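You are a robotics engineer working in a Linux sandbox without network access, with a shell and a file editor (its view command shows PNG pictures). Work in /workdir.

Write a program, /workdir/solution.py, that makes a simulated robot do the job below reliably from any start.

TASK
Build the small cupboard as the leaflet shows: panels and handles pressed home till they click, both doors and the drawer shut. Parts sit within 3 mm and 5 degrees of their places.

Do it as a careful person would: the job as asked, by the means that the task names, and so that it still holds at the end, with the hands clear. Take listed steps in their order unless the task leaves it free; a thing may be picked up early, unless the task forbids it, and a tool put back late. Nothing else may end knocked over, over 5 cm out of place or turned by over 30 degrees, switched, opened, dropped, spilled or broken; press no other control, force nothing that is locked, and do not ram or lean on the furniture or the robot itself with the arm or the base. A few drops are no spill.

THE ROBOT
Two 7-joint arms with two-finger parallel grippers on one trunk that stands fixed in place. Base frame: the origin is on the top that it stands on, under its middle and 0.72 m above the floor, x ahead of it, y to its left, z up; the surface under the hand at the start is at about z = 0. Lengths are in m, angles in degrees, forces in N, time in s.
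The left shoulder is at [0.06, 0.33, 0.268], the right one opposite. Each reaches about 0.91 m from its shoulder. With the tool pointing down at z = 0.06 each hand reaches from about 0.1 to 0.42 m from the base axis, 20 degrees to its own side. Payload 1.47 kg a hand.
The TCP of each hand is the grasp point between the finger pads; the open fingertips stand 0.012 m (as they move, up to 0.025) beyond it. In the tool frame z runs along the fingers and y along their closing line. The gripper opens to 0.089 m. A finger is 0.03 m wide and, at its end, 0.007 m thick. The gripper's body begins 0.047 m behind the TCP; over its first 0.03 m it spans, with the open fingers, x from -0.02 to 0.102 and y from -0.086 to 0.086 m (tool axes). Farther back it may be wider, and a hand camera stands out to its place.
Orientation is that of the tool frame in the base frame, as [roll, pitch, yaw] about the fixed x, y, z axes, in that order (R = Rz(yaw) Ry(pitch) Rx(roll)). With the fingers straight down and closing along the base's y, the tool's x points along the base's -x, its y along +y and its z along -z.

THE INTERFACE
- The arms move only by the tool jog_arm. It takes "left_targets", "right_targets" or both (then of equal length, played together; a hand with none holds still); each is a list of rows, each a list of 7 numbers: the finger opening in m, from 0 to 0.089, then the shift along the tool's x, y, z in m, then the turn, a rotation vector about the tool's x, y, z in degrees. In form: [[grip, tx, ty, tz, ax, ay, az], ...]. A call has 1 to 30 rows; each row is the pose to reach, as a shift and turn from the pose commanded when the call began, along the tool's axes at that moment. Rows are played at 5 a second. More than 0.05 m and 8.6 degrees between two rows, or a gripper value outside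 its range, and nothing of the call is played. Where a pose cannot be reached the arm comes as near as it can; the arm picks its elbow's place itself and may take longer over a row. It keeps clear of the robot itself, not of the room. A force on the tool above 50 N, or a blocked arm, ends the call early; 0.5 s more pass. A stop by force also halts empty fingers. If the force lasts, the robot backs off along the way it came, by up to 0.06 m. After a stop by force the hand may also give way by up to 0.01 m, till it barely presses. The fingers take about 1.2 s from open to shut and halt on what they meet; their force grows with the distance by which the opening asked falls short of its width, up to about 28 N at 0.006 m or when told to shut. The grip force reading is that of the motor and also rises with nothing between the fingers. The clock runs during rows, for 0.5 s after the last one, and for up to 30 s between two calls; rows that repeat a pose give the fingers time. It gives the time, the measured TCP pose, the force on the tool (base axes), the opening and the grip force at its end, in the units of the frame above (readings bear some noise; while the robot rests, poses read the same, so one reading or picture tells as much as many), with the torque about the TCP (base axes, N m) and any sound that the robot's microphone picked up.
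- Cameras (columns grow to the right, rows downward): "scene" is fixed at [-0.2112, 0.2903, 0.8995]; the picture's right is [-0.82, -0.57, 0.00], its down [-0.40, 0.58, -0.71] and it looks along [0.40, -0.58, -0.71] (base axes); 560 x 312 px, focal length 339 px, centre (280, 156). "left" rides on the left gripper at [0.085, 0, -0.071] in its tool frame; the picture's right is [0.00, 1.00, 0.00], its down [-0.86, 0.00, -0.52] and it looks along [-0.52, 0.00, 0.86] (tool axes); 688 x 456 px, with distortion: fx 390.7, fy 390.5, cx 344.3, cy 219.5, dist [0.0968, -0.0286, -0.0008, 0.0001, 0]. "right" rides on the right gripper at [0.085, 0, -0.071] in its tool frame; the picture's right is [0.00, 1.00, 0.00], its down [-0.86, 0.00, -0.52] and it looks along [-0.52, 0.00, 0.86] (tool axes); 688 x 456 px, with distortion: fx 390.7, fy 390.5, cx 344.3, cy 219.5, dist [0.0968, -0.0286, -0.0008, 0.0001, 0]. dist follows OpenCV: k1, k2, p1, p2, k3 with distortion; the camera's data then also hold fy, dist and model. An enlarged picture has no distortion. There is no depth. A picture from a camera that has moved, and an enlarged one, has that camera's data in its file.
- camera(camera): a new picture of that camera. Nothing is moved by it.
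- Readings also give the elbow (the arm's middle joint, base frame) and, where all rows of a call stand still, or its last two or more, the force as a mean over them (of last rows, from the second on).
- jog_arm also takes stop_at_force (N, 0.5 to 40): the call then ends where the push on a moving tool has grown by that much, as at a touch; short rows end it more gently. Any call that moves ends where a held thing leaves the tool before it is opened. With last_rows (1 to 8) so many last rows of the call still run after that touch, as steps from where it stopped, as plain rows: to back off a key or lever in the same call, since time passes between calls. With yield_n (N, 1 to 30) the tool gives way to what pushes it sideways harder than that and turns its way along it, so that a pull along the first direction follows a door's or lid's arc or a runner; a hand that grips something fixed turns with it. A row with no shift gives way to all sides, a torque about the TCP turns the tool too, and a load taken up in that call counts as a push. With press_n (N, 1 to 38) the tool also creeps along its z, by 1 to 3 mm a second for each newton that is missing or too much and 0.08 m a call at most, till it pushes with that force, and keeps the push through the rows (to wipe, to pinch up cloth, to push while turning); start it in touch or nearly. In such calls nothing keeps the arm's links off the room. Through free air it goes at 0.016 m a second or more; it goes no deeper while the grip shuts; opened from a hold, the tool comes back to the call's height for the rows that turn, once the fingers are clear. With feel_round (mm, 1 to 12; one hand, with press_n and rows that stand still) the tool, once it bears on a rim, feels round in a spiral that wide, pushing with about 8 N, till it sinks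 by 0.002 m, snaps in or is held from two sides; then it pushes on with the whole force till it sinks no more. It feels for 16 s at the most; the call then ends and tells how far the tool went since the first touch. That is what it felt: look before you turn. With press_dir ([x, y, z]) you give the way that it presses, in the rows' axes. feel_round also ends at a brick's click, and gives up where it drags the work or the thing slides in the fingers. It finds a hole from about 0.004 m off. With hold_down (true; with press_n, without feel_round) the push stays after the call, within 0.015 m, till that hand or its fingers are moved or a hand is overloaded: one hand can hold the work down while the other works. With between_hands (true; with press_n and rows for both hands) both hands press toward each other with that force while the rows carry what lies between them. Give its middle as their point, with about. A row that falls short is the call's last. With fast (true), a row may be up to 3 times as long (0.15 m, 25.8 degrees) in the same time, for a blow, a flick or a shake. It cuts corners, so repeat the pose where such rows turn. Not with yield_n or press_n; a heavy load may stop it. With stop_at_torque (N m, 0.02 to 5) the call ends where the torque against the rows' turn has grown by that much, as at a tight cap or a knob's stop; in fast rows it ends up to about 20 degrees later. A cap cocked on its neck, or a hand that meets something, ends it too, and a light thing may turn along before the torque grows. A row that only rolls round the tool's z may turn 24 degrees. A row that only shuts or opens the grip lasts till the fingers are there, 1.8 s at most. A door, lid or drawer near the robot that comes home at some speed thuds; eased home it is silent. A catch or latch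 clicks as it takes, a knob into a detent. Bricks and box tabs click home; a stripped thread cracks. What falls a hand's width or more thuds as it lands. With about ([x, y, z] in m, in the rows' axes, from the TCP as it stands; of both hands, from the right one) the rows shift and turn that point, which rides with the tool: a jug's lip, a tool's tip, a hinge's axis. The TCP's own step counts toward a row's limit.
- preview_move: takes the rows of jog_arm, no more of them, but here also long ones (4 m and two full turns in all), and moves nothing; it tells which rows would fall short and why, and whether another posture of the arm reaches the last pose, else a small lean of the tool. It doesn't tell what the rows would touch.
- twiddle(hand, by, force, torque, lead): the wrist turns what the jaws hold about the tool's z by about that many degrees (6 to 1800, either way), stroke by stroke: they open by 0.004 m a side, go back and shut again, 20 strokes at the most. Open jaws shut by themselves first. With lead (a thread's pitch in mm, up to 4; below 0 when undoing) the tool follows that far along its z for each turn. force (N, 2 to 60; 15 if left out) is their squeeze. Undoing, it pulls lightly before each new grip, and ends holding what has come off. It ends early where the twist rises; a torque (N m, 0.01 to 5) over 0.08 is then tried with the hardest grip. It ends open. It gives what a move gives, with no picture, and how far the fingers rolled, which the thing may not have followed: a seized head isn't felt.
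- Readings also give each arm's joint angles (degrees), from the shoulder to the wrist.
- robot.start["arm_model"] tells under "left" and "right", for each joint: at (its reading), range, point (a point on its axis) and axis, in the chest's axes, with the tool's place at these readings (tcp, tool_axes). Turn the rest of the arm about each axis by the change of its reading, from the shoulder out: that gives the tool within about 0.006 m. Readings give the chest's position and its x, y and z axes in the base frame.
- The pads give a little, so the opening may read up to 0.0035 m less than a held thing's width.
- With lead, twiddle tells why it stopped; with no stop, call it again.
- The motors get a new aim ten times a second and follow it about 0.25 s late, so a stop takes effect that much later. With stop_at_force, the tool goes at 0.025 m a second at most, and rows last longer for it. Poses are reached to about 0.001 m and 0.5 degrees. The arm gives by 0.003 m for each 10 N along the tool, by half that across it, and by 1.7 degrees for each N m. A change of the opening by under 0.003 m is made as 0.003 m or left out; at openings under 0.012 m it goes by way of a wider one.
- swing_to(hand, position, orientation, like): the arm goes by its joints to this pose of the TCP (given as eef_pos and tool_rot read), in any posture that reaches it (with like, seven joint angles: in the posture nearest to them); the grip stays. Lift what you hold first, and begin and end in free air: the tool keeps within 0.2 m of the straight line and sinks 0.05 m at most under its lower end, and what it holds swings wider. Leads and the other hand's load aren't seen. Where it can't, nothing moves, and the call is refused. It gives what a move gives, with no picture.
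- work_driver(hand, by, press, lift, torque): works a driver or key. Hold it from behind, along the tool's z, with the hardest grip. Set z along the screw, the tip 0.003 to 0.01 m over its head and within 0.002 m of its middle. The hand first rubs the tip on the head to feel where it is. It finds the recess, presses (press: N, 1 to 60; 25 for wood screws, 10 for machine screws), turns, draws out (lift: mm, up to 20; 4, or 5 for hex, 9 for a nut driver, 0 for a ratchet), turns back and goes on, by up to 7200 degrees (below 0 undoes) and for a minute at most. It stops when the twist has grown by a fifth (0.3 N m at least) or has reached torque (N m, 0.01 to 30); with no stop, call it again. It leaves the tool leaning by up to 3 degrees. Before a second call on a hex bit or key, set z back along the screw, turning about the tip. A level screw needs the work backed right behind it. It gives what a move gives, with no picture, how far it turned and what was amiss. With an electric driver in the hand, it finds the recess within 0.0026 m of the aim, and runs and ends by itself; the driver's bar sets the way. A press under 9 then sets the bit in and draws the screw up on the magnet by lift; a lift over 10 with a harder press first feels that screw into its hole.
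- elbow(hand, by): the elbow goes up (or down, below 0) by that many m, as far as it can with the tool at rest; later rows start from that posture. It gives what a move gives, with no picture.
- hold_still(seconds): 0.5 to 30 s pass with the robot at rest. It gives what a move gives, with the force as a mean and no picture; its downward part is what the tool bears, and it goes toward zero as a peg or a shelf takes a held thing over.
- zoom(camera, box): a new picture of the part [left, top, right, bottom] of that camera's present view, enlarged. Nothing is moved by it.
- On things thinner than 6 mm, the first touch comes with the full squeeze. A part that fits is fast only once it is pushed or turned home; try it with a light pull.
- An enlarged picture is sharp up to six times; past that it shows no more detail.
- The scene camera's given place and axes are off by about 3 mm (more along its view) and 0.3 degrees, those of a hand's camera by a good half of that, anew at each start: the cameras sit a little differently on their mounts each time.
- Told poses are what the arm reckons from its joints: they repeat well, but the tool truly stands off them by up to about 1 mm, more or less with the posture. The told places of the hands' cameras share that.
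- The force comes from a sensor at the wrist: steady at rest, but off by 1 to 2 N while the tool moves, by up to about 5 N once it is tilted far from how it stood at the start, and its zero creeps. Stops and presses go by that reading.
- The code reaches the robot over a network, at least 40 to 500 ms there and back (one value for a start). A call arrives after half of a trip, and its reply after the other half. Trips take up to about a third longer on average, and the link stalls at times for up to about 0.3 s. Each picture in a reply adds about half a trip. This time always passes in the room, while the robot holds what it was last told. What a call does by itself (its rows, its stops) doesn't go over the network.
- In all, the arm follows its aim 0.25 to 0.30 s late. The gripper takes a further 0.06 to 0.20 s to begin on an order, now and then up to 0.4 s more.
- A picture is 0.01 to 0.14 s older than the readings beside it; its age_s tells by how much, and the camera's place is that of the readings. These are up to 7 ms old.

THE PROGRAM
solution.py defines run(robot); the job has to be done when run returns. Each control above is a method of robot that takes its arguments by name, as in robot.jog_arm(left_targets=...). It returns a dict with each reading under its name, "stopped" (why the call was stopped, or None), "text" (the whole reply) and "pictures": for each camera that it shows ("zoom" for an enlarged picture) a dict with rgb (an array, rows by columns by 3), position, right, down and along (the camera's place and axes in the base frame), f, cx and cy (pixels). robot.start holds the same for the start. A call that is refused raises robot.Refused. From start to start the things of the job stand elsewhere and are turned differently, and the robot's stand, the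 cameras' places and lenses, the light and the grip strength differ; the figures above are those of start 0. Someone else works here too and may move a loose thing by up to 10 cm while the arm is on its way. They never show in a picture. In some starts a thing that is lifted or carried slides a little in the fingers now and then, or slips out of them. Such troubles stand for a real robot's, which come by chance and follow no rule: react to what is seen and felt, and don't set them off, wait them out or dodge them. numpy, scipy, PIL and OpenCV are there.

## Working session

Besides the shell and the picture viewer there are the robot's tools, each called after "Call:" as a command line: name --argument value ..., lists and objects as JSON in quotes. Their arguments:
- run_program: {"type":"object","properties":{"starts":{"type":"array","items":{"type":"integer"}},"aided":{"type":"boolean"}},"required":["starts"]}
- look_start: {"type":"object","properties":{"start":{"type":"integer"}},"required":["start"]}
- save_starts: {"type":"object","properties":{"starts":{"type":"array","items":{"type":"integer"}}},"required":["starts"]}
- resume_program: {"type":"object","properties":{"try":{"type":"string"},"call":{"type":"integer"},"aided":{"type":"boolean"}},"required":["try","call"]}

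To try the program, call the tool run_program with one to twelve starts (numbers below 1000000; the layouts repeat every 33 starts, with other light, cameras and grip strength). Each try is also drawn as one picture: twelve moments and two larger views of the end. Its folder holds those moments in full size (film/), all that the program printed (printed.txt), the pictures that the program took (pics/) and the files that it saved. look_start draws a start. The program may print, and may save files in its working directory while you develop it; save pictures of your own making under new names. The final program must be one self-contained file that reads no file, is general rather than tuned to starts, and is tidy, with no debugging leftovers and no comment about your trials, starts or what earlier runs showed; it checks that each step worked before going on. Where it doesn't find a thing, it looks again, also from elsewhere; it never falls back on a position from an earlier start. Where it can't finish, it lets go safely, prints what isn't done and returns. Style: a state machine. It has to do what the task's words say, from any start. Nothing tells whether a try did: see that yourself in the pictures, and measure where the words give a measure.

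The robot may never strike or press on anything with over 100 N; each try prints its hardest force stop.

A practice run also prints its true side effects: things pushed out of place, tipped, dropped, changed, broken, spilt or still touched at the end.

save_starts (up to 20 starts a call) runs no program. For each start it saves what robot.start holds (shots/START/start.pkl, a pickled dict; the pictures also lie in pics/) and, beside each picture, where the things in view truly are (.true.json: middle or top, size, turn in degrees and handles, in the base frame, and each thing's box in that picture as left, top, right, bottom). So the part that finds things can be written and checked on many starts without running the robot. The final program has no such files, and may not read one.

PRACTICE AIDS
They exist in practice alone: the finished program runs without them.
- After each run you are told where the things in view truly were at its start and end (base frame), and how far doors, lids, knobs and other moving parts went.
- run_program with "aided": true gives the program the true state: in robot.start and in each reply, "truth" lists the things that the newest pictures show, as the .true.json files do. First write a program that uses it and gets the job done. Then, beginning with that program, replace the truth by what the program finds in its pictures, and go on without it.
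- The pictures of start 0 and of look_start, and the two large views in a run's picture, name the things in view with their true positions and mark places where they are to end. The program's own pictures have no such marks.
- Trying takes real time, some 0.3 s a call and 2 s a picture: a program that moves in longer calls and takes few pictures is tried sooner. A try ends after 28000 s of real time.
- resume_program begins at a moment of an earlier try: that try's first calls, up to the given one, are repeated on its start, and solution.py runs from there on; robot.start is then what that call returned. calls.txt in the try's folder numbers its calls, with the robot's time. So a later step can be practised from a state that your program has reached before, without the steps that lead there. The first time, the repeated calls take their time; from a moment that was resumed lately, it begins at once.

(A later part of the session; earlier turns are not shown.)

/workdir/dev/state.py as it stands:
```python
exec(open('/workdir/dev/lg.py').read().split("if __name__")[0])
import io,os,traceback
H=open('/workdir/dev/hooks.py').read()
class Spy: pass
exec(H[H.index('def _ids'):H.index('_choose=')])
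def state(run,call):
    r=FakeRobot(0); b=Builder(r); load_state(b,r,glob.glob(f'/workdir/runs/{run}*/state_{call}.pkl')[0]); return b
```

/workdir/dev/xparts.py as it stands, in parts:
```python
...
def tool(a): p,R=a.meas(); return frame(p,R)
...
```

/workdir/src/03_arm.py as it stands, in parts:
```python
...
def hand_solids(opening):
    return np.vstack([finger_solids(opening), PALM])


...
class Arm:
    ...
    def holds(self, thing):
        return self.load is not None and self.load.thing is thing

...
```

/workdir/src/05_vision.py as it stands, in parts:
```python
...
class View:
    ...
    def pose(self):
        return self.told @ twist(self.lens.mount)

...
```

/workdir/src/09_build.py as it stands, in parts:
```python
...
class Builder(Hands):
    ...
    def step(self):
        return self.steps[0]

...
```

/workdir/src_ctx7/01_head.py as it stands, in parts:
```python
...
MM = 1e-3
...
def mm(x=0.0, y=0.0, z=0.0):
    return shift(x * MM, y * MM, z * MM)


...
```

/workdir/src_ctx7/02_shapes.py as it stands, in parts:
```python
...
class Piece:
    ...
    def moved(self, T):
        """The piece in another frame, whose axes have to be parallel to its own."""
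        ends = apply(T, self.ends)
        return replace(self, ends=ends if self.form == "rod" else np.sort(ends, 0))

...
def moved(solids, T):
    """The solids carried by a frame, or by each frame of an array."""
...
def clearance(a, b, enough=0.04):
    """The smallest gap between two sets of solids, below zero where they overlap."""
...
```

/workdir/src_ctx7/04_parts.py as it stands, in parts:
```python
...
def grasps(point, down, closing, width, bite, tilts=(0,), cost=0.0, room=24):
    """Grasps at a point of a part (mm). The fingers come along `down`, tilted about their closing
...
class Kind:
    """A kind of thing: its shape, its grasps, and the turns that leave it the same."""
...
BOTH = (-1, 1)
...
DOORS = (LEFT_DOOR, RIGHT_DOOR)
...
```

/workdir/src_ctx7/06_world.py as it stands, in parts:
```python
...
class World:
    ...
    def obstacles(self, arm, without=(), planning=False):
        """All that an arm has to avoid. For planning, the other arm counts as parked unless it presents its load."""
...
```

View /workdir/dev/m.png

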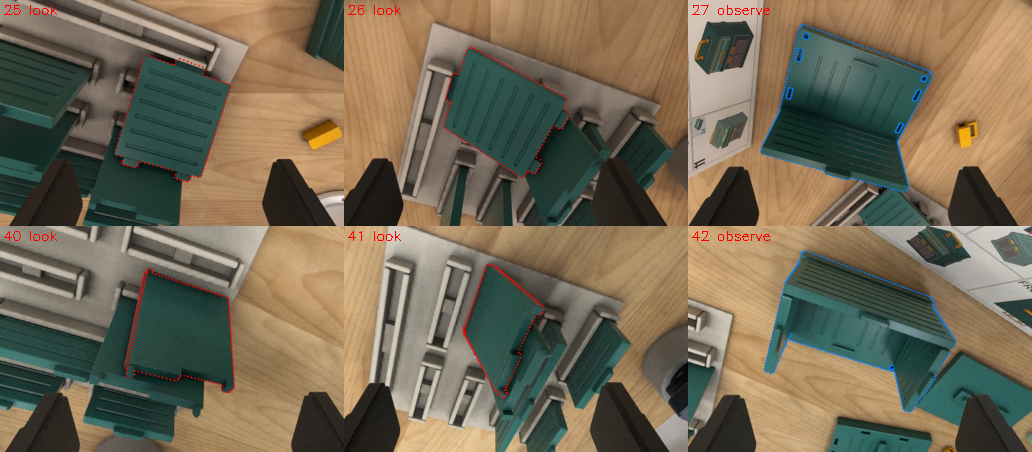

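```bash
cd /workdir && cat > /tmp/t.py <<'E'
exec(open('/workdir/dev/state.py').read())
for run,call in (('030_start180',115),('030_start182',226)):
    b=state(run,call); th=min([t for t in b.things if t.kind is b.step.kind],key=lambda t:t.pocket is not None); K=th.kind
    half=K.shape.bounds[1,0]/MM; H=100; L=(0,-25,25,-45,45,-65,65); C={}
    for bite in (10,18):
        for x in np.arange(-half+10,half-5,12):
            C['top',int(x),bite]=grasps((x,0,H),-Z,Y,10,bite,L,room=12); C['bot',int(x),bite]=grasps((x,0,0),Z,Y,10,bite,L,room=12)
        for z in range(10,H,12):
            for s in BOTH: C['side%d'%s,z,bite]=grasps((s*half,0,z),-s*X,Y,10,bite,L,room=12)
    for s in BOTH:
        if K in DOORS:
            for z in range(15,H,15): C['across',s,z]=grasps((0,0,z),s*Y,X,84,3.7,L)
        else:
            for t in BOTH: C['tab',s,t]=grasps((28*t,0,-17.5),s*Y,X,16,3.5,L,room=12)
            C['toptab',s]=grasps((0,0,H+17.5),s*Y,X,30,3.5,L,room=12)
    print(K.name,th.pose[:3,:3].round(2).tolist())
    for k,gs in C.items():
        th.kind=Kind('x',K.shape,gs); ob=b.obstacles(b.left,[th],planning=True)
        geo=sum(clearance(moved(hand_solids(g.opening),[th.pose@g.tool,th.pose@g.tool@mm(z=-25)]),ob)>.5*MM for g in th.kind.grasps)
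        if geo: print(k,geo,len(b.holds(th,th.pose)),end=' | ')
    print()
E
python -W ignore /tmp/t.py
```

```text
tall side [[0.34, 0.43, 0.84], [0.94, -0.15, -0.3], [0.0, 0.89, -0.46]]
('side-1', 10, 10) 2 2 | ('side-1', 22, 10) 2 3 | ('side-1', 34, 10) 2 2 | ('side-1', 10, 18) 2 2 | ('side-1', 22, 18) 4 4 | ('side-1', 34, 18) 4 2 | 
left door [[0.1, 0.93, -0.35], [-0.99, 0.07, -0.11], [-0.08, 0.36, 0.93]]
('side1', 34, 10) 2 4 | ('side1', 46, 10) 5 9 | ('side1', 58, 10) 5 10 | ('side1', 70, 10) 5 10 | ('side1', 82, 10) 5 10 | ('side1', 94, 10) 7 12 | ('side1', 46, 18) 1 2 | ('side1', 58, 18) 3 6 | ('side1', 70, 18) 5 10 | ('side1', 82, 18) 6 10 | ('side1', 94, 18) 7 12 | ('across', -1, 30) 6 12 | ('across', -1, 45) 4 8 | 
```

```bash
cd /workdir && wc src/*.py && cat dev/mk.sh
```

```text
   119    420   3118 src/01_head.py
   176   1037   7774 src/02_shapes.py
   269   1640  13428 src/03_arm.py
   189   1556  10245 src/04_parts.py
   413   2874  22254 src/05_vision.py
   200   1180  10113 src/06_world.py
   285   1780  15560 src/07_sight.py
   213   1585  12589 src/08_plan.py
   504   2909  26085 src/09_build.py
  2368  14981 121166 total
#!/bin/bash
# mk.sh : dev build ; mk.sh final : clean build ; mk.sh RUNPREFIX CALL : dev build that resumes from runs/RUN*/state_CALL.pkl
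cd /workdir
if [ "$1" = final ]; then cat src/0*.py > solution.py; else cat src/0*.py dev/hooks.py > solution.py
if [ -n "$2" ]; then echo "RESUME='$(ls /workdir/runs/$1*/state_$2.pkl)'" >> solution.py; tail -1 solution.py; fi; fi
python -m py_compile solution.py && rm -rf __pycache__ && wc -l solution.py
```

```bash
cd /workdir && cat src/01_head.py src/02_shapes.py src/04_parts.py
```

```text
"""Builds the small cupboard in the order of its leaflet, with two arms and their hand cameras."""
from collections import Counter
from contextlib import suppress
from dataclasses import dataclass, field, replace
from functools import cache
from itertools import product

import cv2
import numpy as np
from scipy.ndimage import uniform_filter1d
from scipy.optimize import least_squares
from scipy.spatial import ConvexHull
from scipy.spatial.transform import Rotation

MM = 1e-3
UP = np.array([0.0, 0.0, 1.0])


class Trouble(Exception):
    """A step did not work out."""
    weight = 1


class Impasse(Trouble):
    """A trouble that another try is unlikely to mend."""
    weight = 4


class Refusal(Trouble):
    """The robot does not make a move."""


# ---------------------------------------------------------------- frames (4 x 4 matrices)

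def frame(position=(0, 0, 0), rotation=None):
    T = np.eye(4)
    T[:3, 3] = position
    if rotation is not None:
        T[:3, :3] = rotation
    return T


def shift(x=0.0, y=0.0, z=0.0):
    return frame((x, y, z))


def mm(x=0.0, y=0.0, z=0.0):
    return shift(x * MM, y * MM, z * MM)


def turn(axis, degrees):
    """A turn about one axis; an array of angles gives an array of frames."""
    angle = np.radians(degrees)
    i, j = {"x": (1, 2), "y": (2, 0), "z": (0, 1)}[axis]
    T = np.zeros(np.shape(angle) + (4, 4)) + np.eye(4)
    T[..., i, i] = T[..., j, j] = np.cos(angle)
    T[..., j, i] = np.sin(angle)
    T[..., i, j] = -T[..., j, i]
    return T


def flat(x, y, yaw, z=0.0):
    return shift(x, y, z) @ turn("z", yaw)


def twist(v):
    """The frame of a shift and a rotation vector."""
    return frame(v[:3], cv2.Rodrigues(np.array(v[3:6], float))[0])


def inverse(T):
    return frame(-T[:3, :3].T @ T[:3, 3], T[:3, :3].T)


def apply(T, points):
    return np.asarray(points, float) @ T[:3, :3].T + T[:3, 3]


def rotation_vector(T):
    return Rotation.from_matrix(T[:3, :3]).as_rotvec()


def yaw_of(T):
    return np.degrees(np.arctan2(T[1, 0], T[0, 0]))


def tilt_of(T):
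    return np.degrees(np.arccos(np.clip(T[2, 2], -1, 1)))


def euler_angles(T):
    """Roll, pitch and yaw in degrees."""
    rest = turn("z", -yaw_of(T)) @ T
    return [*np.degrees(np.arctan2([-rest[1, 2], -rest[2, 0]], [rest[1, 1], rest[0, 0]])).tolist(), float(yaw_of(T))]


def gap(A, B):
    """Distance (m) and angle (degrees) between two frames."""
    cosine = (np.trace(A[:3, :3].T @ B[:3, :3]) - 1) / 2
    return np.linalg.norm(A[:3, 3] - B[:3, 3]), np.degrees(np.arccos(np.clip(cosine, -1, 1)))


def line(A, B, step=0.03):
    """Evenly spaced frames that lead from A to B, without A."""
    distance, angle = gap(A, B)
    count = int(max(1, np.ceil(distance / step), np.ceil(angle / 6)))
    spin = rotation_vector(inverse(A) @ B)
    return [frame(A[:3, 3] + share * (B[:3, 3] - A[:3, 3]), A[:3, :3] @ cv2.Rodrigues(share * spin)[0])
            for share in np.arange(1, count + 1) / count]


def wrap(degrees):
    return (degrees + 180) % 360 - 180


def unit(v):
    return v / np.maximum(np.linalg.norm(v, axis=-1, keepdims=True), 1e-12)


# ---------------------------------------------------------------- shapes (given in mm)

COLOURS = ("teal", "yellow", "pink", "grey", "paper", "dark")


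@dataclass
class Piece:
    """A box or flat rectangular hole between two corners, or a round rod between two ends."""
    form: str
    colour: str
    ends: np.ndarray
    radius: float

    def moved(self, T):
        """The piece in another frame, whose axes have to be parallel to its own."""
        ends = apply(T, self.ends)
        return replace(self, ends=ends if self.form == "rod" else np.sort(ends, 0))

    def solid(self):
        """Middle, three axes, three half sizes, a rounding and the colour's number, as one row."""
        a, b = self.ends
        if self.form == "rod":
            form = np.r_[axes_along(b - a).ravel(), max(np.linalg.norm(b - a) / 2 - self.radius, 0), 0, 0, self.radius]
        else:
            form = np.r_[np.eye(3).ravel(), (b - a) / 2, 0]
        return np.r_[(a + b) / 2, form, COLOURS.index(self.colour)]

    def spokes(self, count):
        """Directions all around a rod."""
        _, u, v = axes_along(self.ends[1] - self.ends[0])
        angles = np.arange(count)[:, None] * 2 * np.pi / count
        return np.cos(angles) * u + np.sin(angles) * v

    def corners(self):
        """Points whose hull is about the piece."""
        if self.form == "rod":
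            return (self.ends[:, None] + self.radius * self.spokes(12)).reshape(-1, 3)
        return corners_of(self.ends)

    def skin(self, pitch):
        """Points all over the faces, each with its normal and the area that it stands for."""
        a, b = self.ends
        if self.form == "rod":
            points = between(a, b, pitch)
            for point, spoke in product(points, self.spokes(6)):
                yield point + self.radius * spoke, spoke, self.radius * np.linalg.norm(b - a) / len(points)
            return
        lines = [between(p, q, pitch) for p, q in zip(a, b)]
        cell = (b - a) / [len(line) for line in lines]
        for k, side in product(range(3), (0, 1)) if self.form == "box" else [(2, 1)]:
            for point in product(*lines[:k], [self.ends[side, k]], *lines[k + 1:]):
                yield point, np.eye(3)[k] * (2 * side - 1), cell[k - 1] * cell[k - 2]

    def edges(self, pitch):
        """Points along the edges, each with its tangent, the normals of the faces that meet there, its
        rounding and its form."""
        if self.form == "rod":
            axis = unit(self.ends[1] - self.ends[0])
            for end, side in zip(self.ends, (-1, 1)):
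                for point in between(*self.ends, pitch):
                    yield point, axis * side, UP, UP, self.radius, "rod"
                for spoke in self.spokes(int(2 * np.pi * self.radius / pitch)):
                    yield end + self.radius * spoke, np.cross(axis, spoke), axis * side, spoke, 0.0, "box"
        elif self.form == "hole":
            ring = corners_of(self.ends)[[6, 2, 0, 4]]
            for a, b in zip(ring, np.roll(ring, -1, 0)):
                for point in between(a, b, pitch * 0.6):
                    yield point, unit(a - b), UP, UP, 0.0, "hole"
        else:
            inner, axes = self.ends + [[self.radius], [-self.radius]], np.eye(3)
            for k, i, j in product(range(3), (0, 1), (0, 1)):
                u, v = (k + 1) % 3, (k + 2) % 3
                a, b = inner.copy()
                a[u] = b[u] = inner[i, u]
                a[v] = b[v] = inner[j, v]
                for point in between(a, b, pitch):
                    yield point, axes[k], axes[u] * (2 * i - 1), axes[v] * (2 * j - 1), self.radius, "box"


def between(a, b, pitch):
    """The middles of the equal stretches from a to b."""
    return np.linspace(a, b, 2 * max(1, round(np.linalg.norm(b - a) / pitch)) + 1)[1::2]


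def axes_along(direction):
    return np.linalg.svd([direction])[2]


def box(x, y, z, colour="teal", bevel=0.8):
    """A box by its three ranges; a single number stands for a range around zero."""
    ranges = [sorted(r) if np.ndim(r) else (-r, r) for r in (x, y, z)]
    return Piece("box", colour, np.array(ranges, float).T * MM, bevel * MM)


def rod(a, b, radius, colour="teal"):
    return Piece("rod", colour, np.array([a, b], float) * MM, radius * MM)


def hole(x, y, z, half_x, half_y, colour="dark"):
    return Piece("hole", colour, np.array([[x - half_x, y - half_y, z], [x + half_x, y + half_y, z]]) * MM, 0.0)


def corners_of(bounds):
    return np.array([[bounds[i, 0], bounds[j, 1], bounds[k, 2]] for i, j, k in product((0, 1), repeat=3)])


def solids_of(*pieces):
    return np.array([p.solid() for p in pieces if p.form != "hole"])


class Shape:
    """A rigid set of pieces, with points on their edges and faces for matching it to pictures."""

    def __init__(self, *pieces, pitch=4.0):
        self.pieces = pieces
        self.solids = solids_of(*pieces)
        rows = [(*edge, p.colour) for p in pieces for edge in p.edges(pitch * MM)]
        (self.point, self.tangent, self.face_a, self.face_b,
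         self.radius, self.form, self.colour) = map(np.array, zip(*rows))
        skin = [np.array(column) for column in zip(*[(*s, p.colour) for p in pieces for s in p.skin(2 * pitch * MM)])]
        outside = distances(skin[0] + 0.2 * MM * skin[1], self.solids).min(1) > 0
        self.skin, self.normal, self.area, self.skin_colour = (column[outside] for column in skin)
        self.extent = np.vstack([p.corners() for p in pieces])
        self.bounds = np.array([self.extent.min(0), self.extent.max(0)])
        self.corners = corners_of(self.bounds)
        self.middle = self.bounds.mean(0)


# ---------------------------------------------------------------- distances between solids

def moved(solids, T):
    """The solids carried by a frame, or by each frame of an array."""
    T = np.reshape(T, (-1, 1, 4, 4))
    R = np.swapaxes(T[..., :3, :3], -1, -2)
    result = np.zeros((len(T), 1, 1)) + solids
    result[..., :3] = (solids[:, None, :3] @ R)[..., 0, :] + T[..., :3, 3]
    result[..., 3:12] = (solids[:, 3:12].reshape(-1, 3, 3) @ R).reshape(len(T), -1, 9)
    return result.reshape(-1, 17)


def grown(solids, margin):
    return solids + np.reshape(margin, (-1, 1)) * np.eye(17)[15]


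def lowest(solids):
    return np.min(solids[:, 2] - np.sum(np.abs(solids[:, 5:12:3]) * solids[:, 12:15], 1) - solids[:, 15])


def distances(points, solids):
    """How far each point is from each solid."""
    local = np.einsum("sij,psj->psi", solids[:, 3:12].reshape(-1, 3, 3), points[:, None] - solids[:, :3])
    return np.linalg.norm(np.maximum(np.abs(local) - solids[:, 12:15], 0), axis=2) - solids[:, 15]


def clearance(a, b, enough=0.04):
    """The smallest gap between two sets of solids, below zero where they overlap."""
    reach_a, reach_b = (np.linalg.norm(s[:, 12:15], axis=1) + s[:, 15] for s in (a, b))
    i, j = np.nonzero(np.linalg.norm(a[:, None, :3] - b[:, :3], axis=2) < reach_a[:, None] + reach_b + enough)
    if not len(i):
        return enough
    a, b = a[i], b[j]
    A, B = a[:, 3:12].reshape(-1, 3, 3), b[:, 3:12].reshape(-1, 3, 3)

    def closest(s, axes, p):
        local = np.einsum("kij,kj->ki", axes, p - s[:, :3])
        return s[:, :3] + np.einsum("kij,ki->kj", axes, np.clip(local, -s[:, 12:15], s[:, 12:15]))

    on_b = closest(b, B, closest(a, A, closest(b, B, a[:, :3])))
    crossed = np.cross(A[:, :, None], B[:, None]).reshape(-1, 9, 3)
    ways = unit(np.concatenate([A, B, crossed, (on_b - closest(a, A, on_b))[:, None]], 1) + 1e-9)
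    gaps = np.abs(ways @ (b - a)[:, :3, None])
    for s, axes in ((a, A), (b, B)):
        gaps -= np.abs(ways @ np.swapaxes(axes, 1, 2)) @ s[:, 12:15, None] + s[:, 15, None, None]
    return min(enough, gaps.max(1).min())


# ---------------------------------------------------------------- the parts

MAKESHIFT = 3       # grasps from this cost on serve only to pick up what lies badly


@dataclass(eq=False)
class Grasp:
    """Where the tool stands on a part, and the part's width between the fingers."""
    tool: np.ndarray
    width: float
    opening: float
    cost: float


def grasps(point, down, closing, width, bite, tilts=(0,), cost=0.0, room=24):
    """Grasps at a point of a part (mm). The fingers come along `down`, tilted about their closing
    line and `room` wider than the part, and their tips pass the point by `bite`."""
    upright = frame(np.array(point) * MM, np.array([np.cross(closing, down), closing, down]).T)
    width *= MM
    result = []
    for flip, tilt in product((0, 180), tilts):
        slope = np.tan(np.radians(tilt))
        aside = np.clip(bite * (1 / slope - slope) / 2, -8, 8) if tilt else 0
        corner = shift(15.5 * MM * np.sign(tilt), 0, -fingertips(width))
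        tool = upright @ turn("z", flip) @ shift(-aside * MM, 0, bite * MM) @ turn("y", tilt) @ corner
        result.append(Grasp(tool, width, min(width + room * MM, WIDE), cost + abs(tilt) / 25))
    return result


def tipping(closing, width, ways, limits):
    """Grasps in which the fingers stay within two limits (mm) along two ways, so that a small part can be
    taken as it lies on the one side and be put down on the other."""
    ways, result = np.array(ways), []
    for shares in ((1, 0.7), (0.7, 1)):
        down = unit(shares @ ways)
        point = np.linalg.pinv(ways) @ (limits - 16 * np.abs(ways @ np.cross(closing, down)))
        result += grasps(point, down, closing, width, 0, cost=MAKESHIFT, room=16)
    return result


class Kind:
    """A kind of thing: its shape, its grasps, and the turns that leave it the same."""

    def __init__(self, name, shape, holds=(), twins=()):
        self.name, self.shape, self.twins = name, shape, [np.eye(4), *twins]
        self.grasps = [g for g in holds if clearance(moved(hand_solids(g.opening), g.tool), shape.solids) > 0]

    def rests(self, margin=0.15):
        """The ways in which it can lie on the table, with this margin against toppling."""
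        solids = self.shape.solids
        centre = np.average(solids[:, :3], 0, np.prod(solids[:, 12:15] + solids[:, 15:16], 1))
        points, result = self.shape.extent, []
        for *normal, offset in ConvexHull(points).equations:
            rest = shift(z=-offset) @ frame(rotation=Rotation.align_vectors([-UP], [normal])[0].as_matrix())
            placed, middle = apply(rest, points), apply(rest, centre)
            sides = ConvexHull(placed[placed[:, 2] < 0.7 * MM, :2], qhull_options="QJ").equations
            steady = -np.max(sides @ [*middle[:2], 1]) > margin * middle[2]
            if steady and all(rest[2, :3] @ (other @ twin)[2, :3] < 0.985 for other in result for twin in self.twins):
                result.append(rest)
        return result

    def laid(self, rest, point, yaw):
        """The pose in which it rests with its middle over a point."""
        return flat(*point[:2], yaw) @ frame(-apply(rest, self.shape.middle) * [1, 1, 0]) @ rest


X, Y, Z = np.eye(3)
BOTH = (-1, 1)
LEANS = (0, -25, 25, -45, 45)
HALF_TURN = [turn("z", 180)]


def slots(back, side):
    return ([hole(s * back, 52, 22, 8.3, 2.85) for s in BOTH]
            + [hole(s * 82, t * side, 22, 2.85, 8.3) for s in BOTH for t in BOTH])


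def by_faces(half):
    """Grasps on a panel's faces, over its lower edge or the lower part of a side edge."""
    edges = (((0, 0, 0), Z), ((half, 0, 16), -X), ((-half, 0, 16), X))
    return [g for point, down in edges for g in grasps(point, down, Y, 10, 20, LEANS, cost=MAKESHIFT, room=16)]


def by_edges(thickness):
    """Grasps on a board's faces, over each of its edges."""
    return [g for s in BOTH for x, y, down in ((90, 0, -X), (55, 60, -Y), (-55, 60, -Y))
            for g in grasps((x * s, y * s, thickness / 2), down * s, Z, thickness, 20, LEANS[:3], cost=MAKESHIFT, room=16)]


def panel(name, half, height, tabs):
    shape = Shape(box(half, 5, (0, height)), box(15, 2.5, (height - 1, height + 8)),
                  *[box((s * tabs - 8, s * tabs + 8), 2.5, (-8, 1)) for s in BOTH])
    holds = grasps((0, 0, height), -Z, Y, 10, 34, LEANS[:3])
    holds += [g for s in BOTH for g in grasps((28 * s, 0, height), -Z, Y, 10, 30, LEANS, cost=0.8, room=16)]
    for s in BOTH:
        holds += grasps((0, 0, height + 17.5), s * Y, X, 30, 3.5, cost=MAKESHIFT, room=14)
        holds += [g for t in BOTH for g in grasps((tabs * t, 0, -17.5), s * Y, X, 16, 3.5, cost=MAKESHIFT, room=14)]
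    return Kind(name, shape, holds + by_faces(half), HALF_TURN)


def door(name, s):
    """A door whose hinge is towards s times x."""
    shape = Shape(box((-42 * s, 37 * s), 5, (0, 93.4)), box((-42 * s, -35.7 * s), 5, (92, 99.4)),
                  box((1.2 * s, 37 * s), 5, (92, 99.4)), rod((37 * s, 0, 0.5), (37 * s, 0, 99.4), 5),
                  rod((37 * s, 0, -7), (37 * s, 0, 106.5), 2.85),
                  box((-36.5 * s, 30.7 * s), (-5.3, -4), (7.3, 76.8), "pink", 0.2), pitch=3)
    holds = grasps((0, 0, 99.4), -Z, Y, 10, 36, LEANS[:3])
    holds += [g for t in BOTH for g in grasps((22 * t, 0, 99.4), -Z, Y, 10, 34, LEANS[3:], cost=0.8, room=16)]
    for t in BOTH:
        holds += [g for z in (22, 72) for g in grasps((0, 0, z), t * Y, X, 84, 3.7, LEANS[:3], cost=MAKESHIFT)]
        holds += grasps((-38.85 * s, 0, 111), t * Y, X, 6.3, 3.5, cost=MAKESHIFT, room=14)
    return Kind(name, shape, holds + by_faces(42))


def yellow(*arguments):
    return box(*arguments, "yellow", 0.5)


PLINTH = Kind("plinth", Shape(box(90, 60, (0, 22)), box(16, (-47.5, -43.5), (21, 27)), *slots(56, 28),
                              *[hole(s * 80, -53, 22, 3.3, 3.3) for s in BOTH]),
              grasps((0, -45.5, 25), -Z, Y, 4, 2, LEANS[:3]))
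SHELF = Kind("shelf", Shape(box(90, 60, (0, 22)), box(6, (-33, 40), (21, 30)), *slots(36, 17)),
             grasps((0, 0, 26), -Z, X, 12, 3, LEANS[:3]) + by_edges(22))
TOP = Kind("top", Shape(box(90, 60, (0, 14)), box(50, 11, (13, 24)), yellow(86, (-60.7, -59), (4, 10)),
                        *[rod((s * 40, 0, 20), (s * 40, 0, 32), 3.8) for s in BOTH]),
           grasps((0, 0, 19), -Z, Y, 22, 4, LEANS[:3]) + by_edges(14))
PLAIN_BOARD = Kind("board", Shape(box(90, 60, (0, 20))), (), HALF_TURN)
TALL_BACK = panel("tall back", 87, 100, 56)
TALL_SIDE = panel("tall side", 45.5, 100, 28)
LOW_BACK = panel("low back", 87, 55, 36)
LOW_SIDE = panel("low side", 45.5, 55, 17)
LEFT_DOOR, RIGHT_DOOR = door("left door", -1), door("right door", 1)
CLIP = Kind("door handle",
            Shape(yellow(18, 8.1, (13, 18)), *[yellow(18, (5.4 * s, 8.1 * s), (0, 14)) for s in BOTH],
                  yellow(15, (-23, -19), (0, 5.3)), *[yellow((11 * s, 15 * s), (-22, -7), (0, 5.3)) for s in BOTH],
                  pitch=2),
            grasps((0, 0, 12), -Z, Y, 16.2, 5, LEANS)
            + [g for down in (-Z, Z, Y) for g in grasps((0, 0, 9), down, X, 36, 6, LEANS, cost=1)]
            + [g for s in BOTH for z, closing, width in ((22.5, Y, 16.2), (9, Z, 18))
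               for g in grasps((0, 0, z), s * X, closing, width, 0, cost=MAKESHIFT, room=16)]
            + [g for s in BOTH for g in tipping(Y, 16.2, (-Z, s * X), (-6.5, 16.5))]
            + [g for s in BOTH for g in tipping(X, 36, (Y, s * Z), (6.8, 9 * s + 7.7))]
            + tipping(X, 36, (Z, (0, -0.65, 0.76)), (16.7, 17.5)))
HANDLE = Kind("carrying handle",
              Shape(rod((-31, 0, 34.2), (31, 0, 34.2), 5.9, "yellow"),
                    *[rod((40 * s, 0, 0), (40 * s, 0, 13.3), 8.9, "yellow") for s in BOTH],
                    *[rod((40 * s, 0, 6), (40 * s, 0, 27), 5.9, "yellow") for s in BOTH],
                    *[rod((40 * s, 0, 27), (32 * s, 0, 34.5), 5.9, "yellow") for s in BOTH], pitch=2),
              grasps((0, 0, 34.2), -Z, Y, 12, 9, LEANS[:3])
              + [g for s in BOTH for _, down, closing in [turn("x", 7.2 * s)[:3, :3].T]
                 for g in grasps((0, 0, 34.2), s * down, closing, 12, 4.8, LEANS[:3], room=16)],
              HALF_TURN)
DRAWER = Kind("drawer",
              Shape(box(87, (0, 8), (0, 54.3)), box(76, (7, 104.5), (0, 12), bevel=2),
                    box(75, (102, 104.5), (0, 52)), *[box((73.5 * s, 76 * s), (7, 103.5), (0, 52)) for s in BOTH],
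                    yellow(25.5, (-19.5, -14), (25, 30.5)),
                    *[yellow((20 * s, 25.5 * s), (-18, 1), (25, 30.5)) for s in BOTH]),
              grasps((0, 4, 43), -Z, Y, 8, 10.5, LEANS[:3], room=16)
              + [g for s in BOTH for g in grasps((74.75 * s, 70, 43), -Z, X, 2.5, 10.5, LEANS, MAKESHIFT, room=16)]
              + [g for down in (-Z, Z, Y) for g in grasps((0, -17, 28), down, X, 51, 6, LEANS, cost=MAKESHIFT)])
LEAFLET = Kind("leaflet", Shape(box(210, (0, 3), (0, 282), "paper"), pitch=12))
LEAFLET_REST = turn("x", -20)

POCKETS = [(TALL_BACK, 0, 110), (TALL_SIDE, -62, 55), (TALL_SIDE, 62, 55), (LEFT_DOOR, -62, 0),
           (RIGHT_DOOR, 62, 0), (LOW_BACK, 0, -55), (LOW_SIDE, -62, -110), (LOW_SIDE, 62, -110)]
POCKETS = [(kind, mm(x, y, 16)) for kind, x, y in POCKETS]
RACKED = [kind for kind, _ in POCKETS]
DOORS = (LEFT_DOOR, RIGHT_DOOR)
INSERT = Kind("insert", Shape(box(122.8, 128.6, (0, 8), "grey"), *[
    piece.moved(shift(*pocket[:2, 3])) for kind, pocket in POCKETS for half in [kind.shape.bounds[1, 0] / MM]
    for piece in (box(half + 6.5, 12, (7, 26.4), "grey"), hole(0, 0, 26.4, half + 1.3, 6.4, "grey"))], pitch=8))


def pockets_for(kind):
    """All the frames in the insert in which a part can stand. The long pockets have a pad where a low
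    side has its tabs."""
    length = kind.shape.bounds[1, 0] - MM if kind in RACKED else np.inf
    return [pocket @ twin for own, pocket in POCKETS for twin in (np.eye(4), *HALF_TURN)
            if length < own.shape.bounds[1, 0] and not (kind is LOW_SIDE and own in (TALL_BACK, LOW_BACK))]


def joined(members, pitch=4.0):
    """One shape of several (kind, frame) pairs."""
    return Shape(*[piece.moved(T) for kind, T in members for piece in kind.shape.pieces], pitch=pitch)


FULL_RACK = Kind("rack", joined([(INSERT, np.eye(4))] + POCKETS, pitch=6))
```

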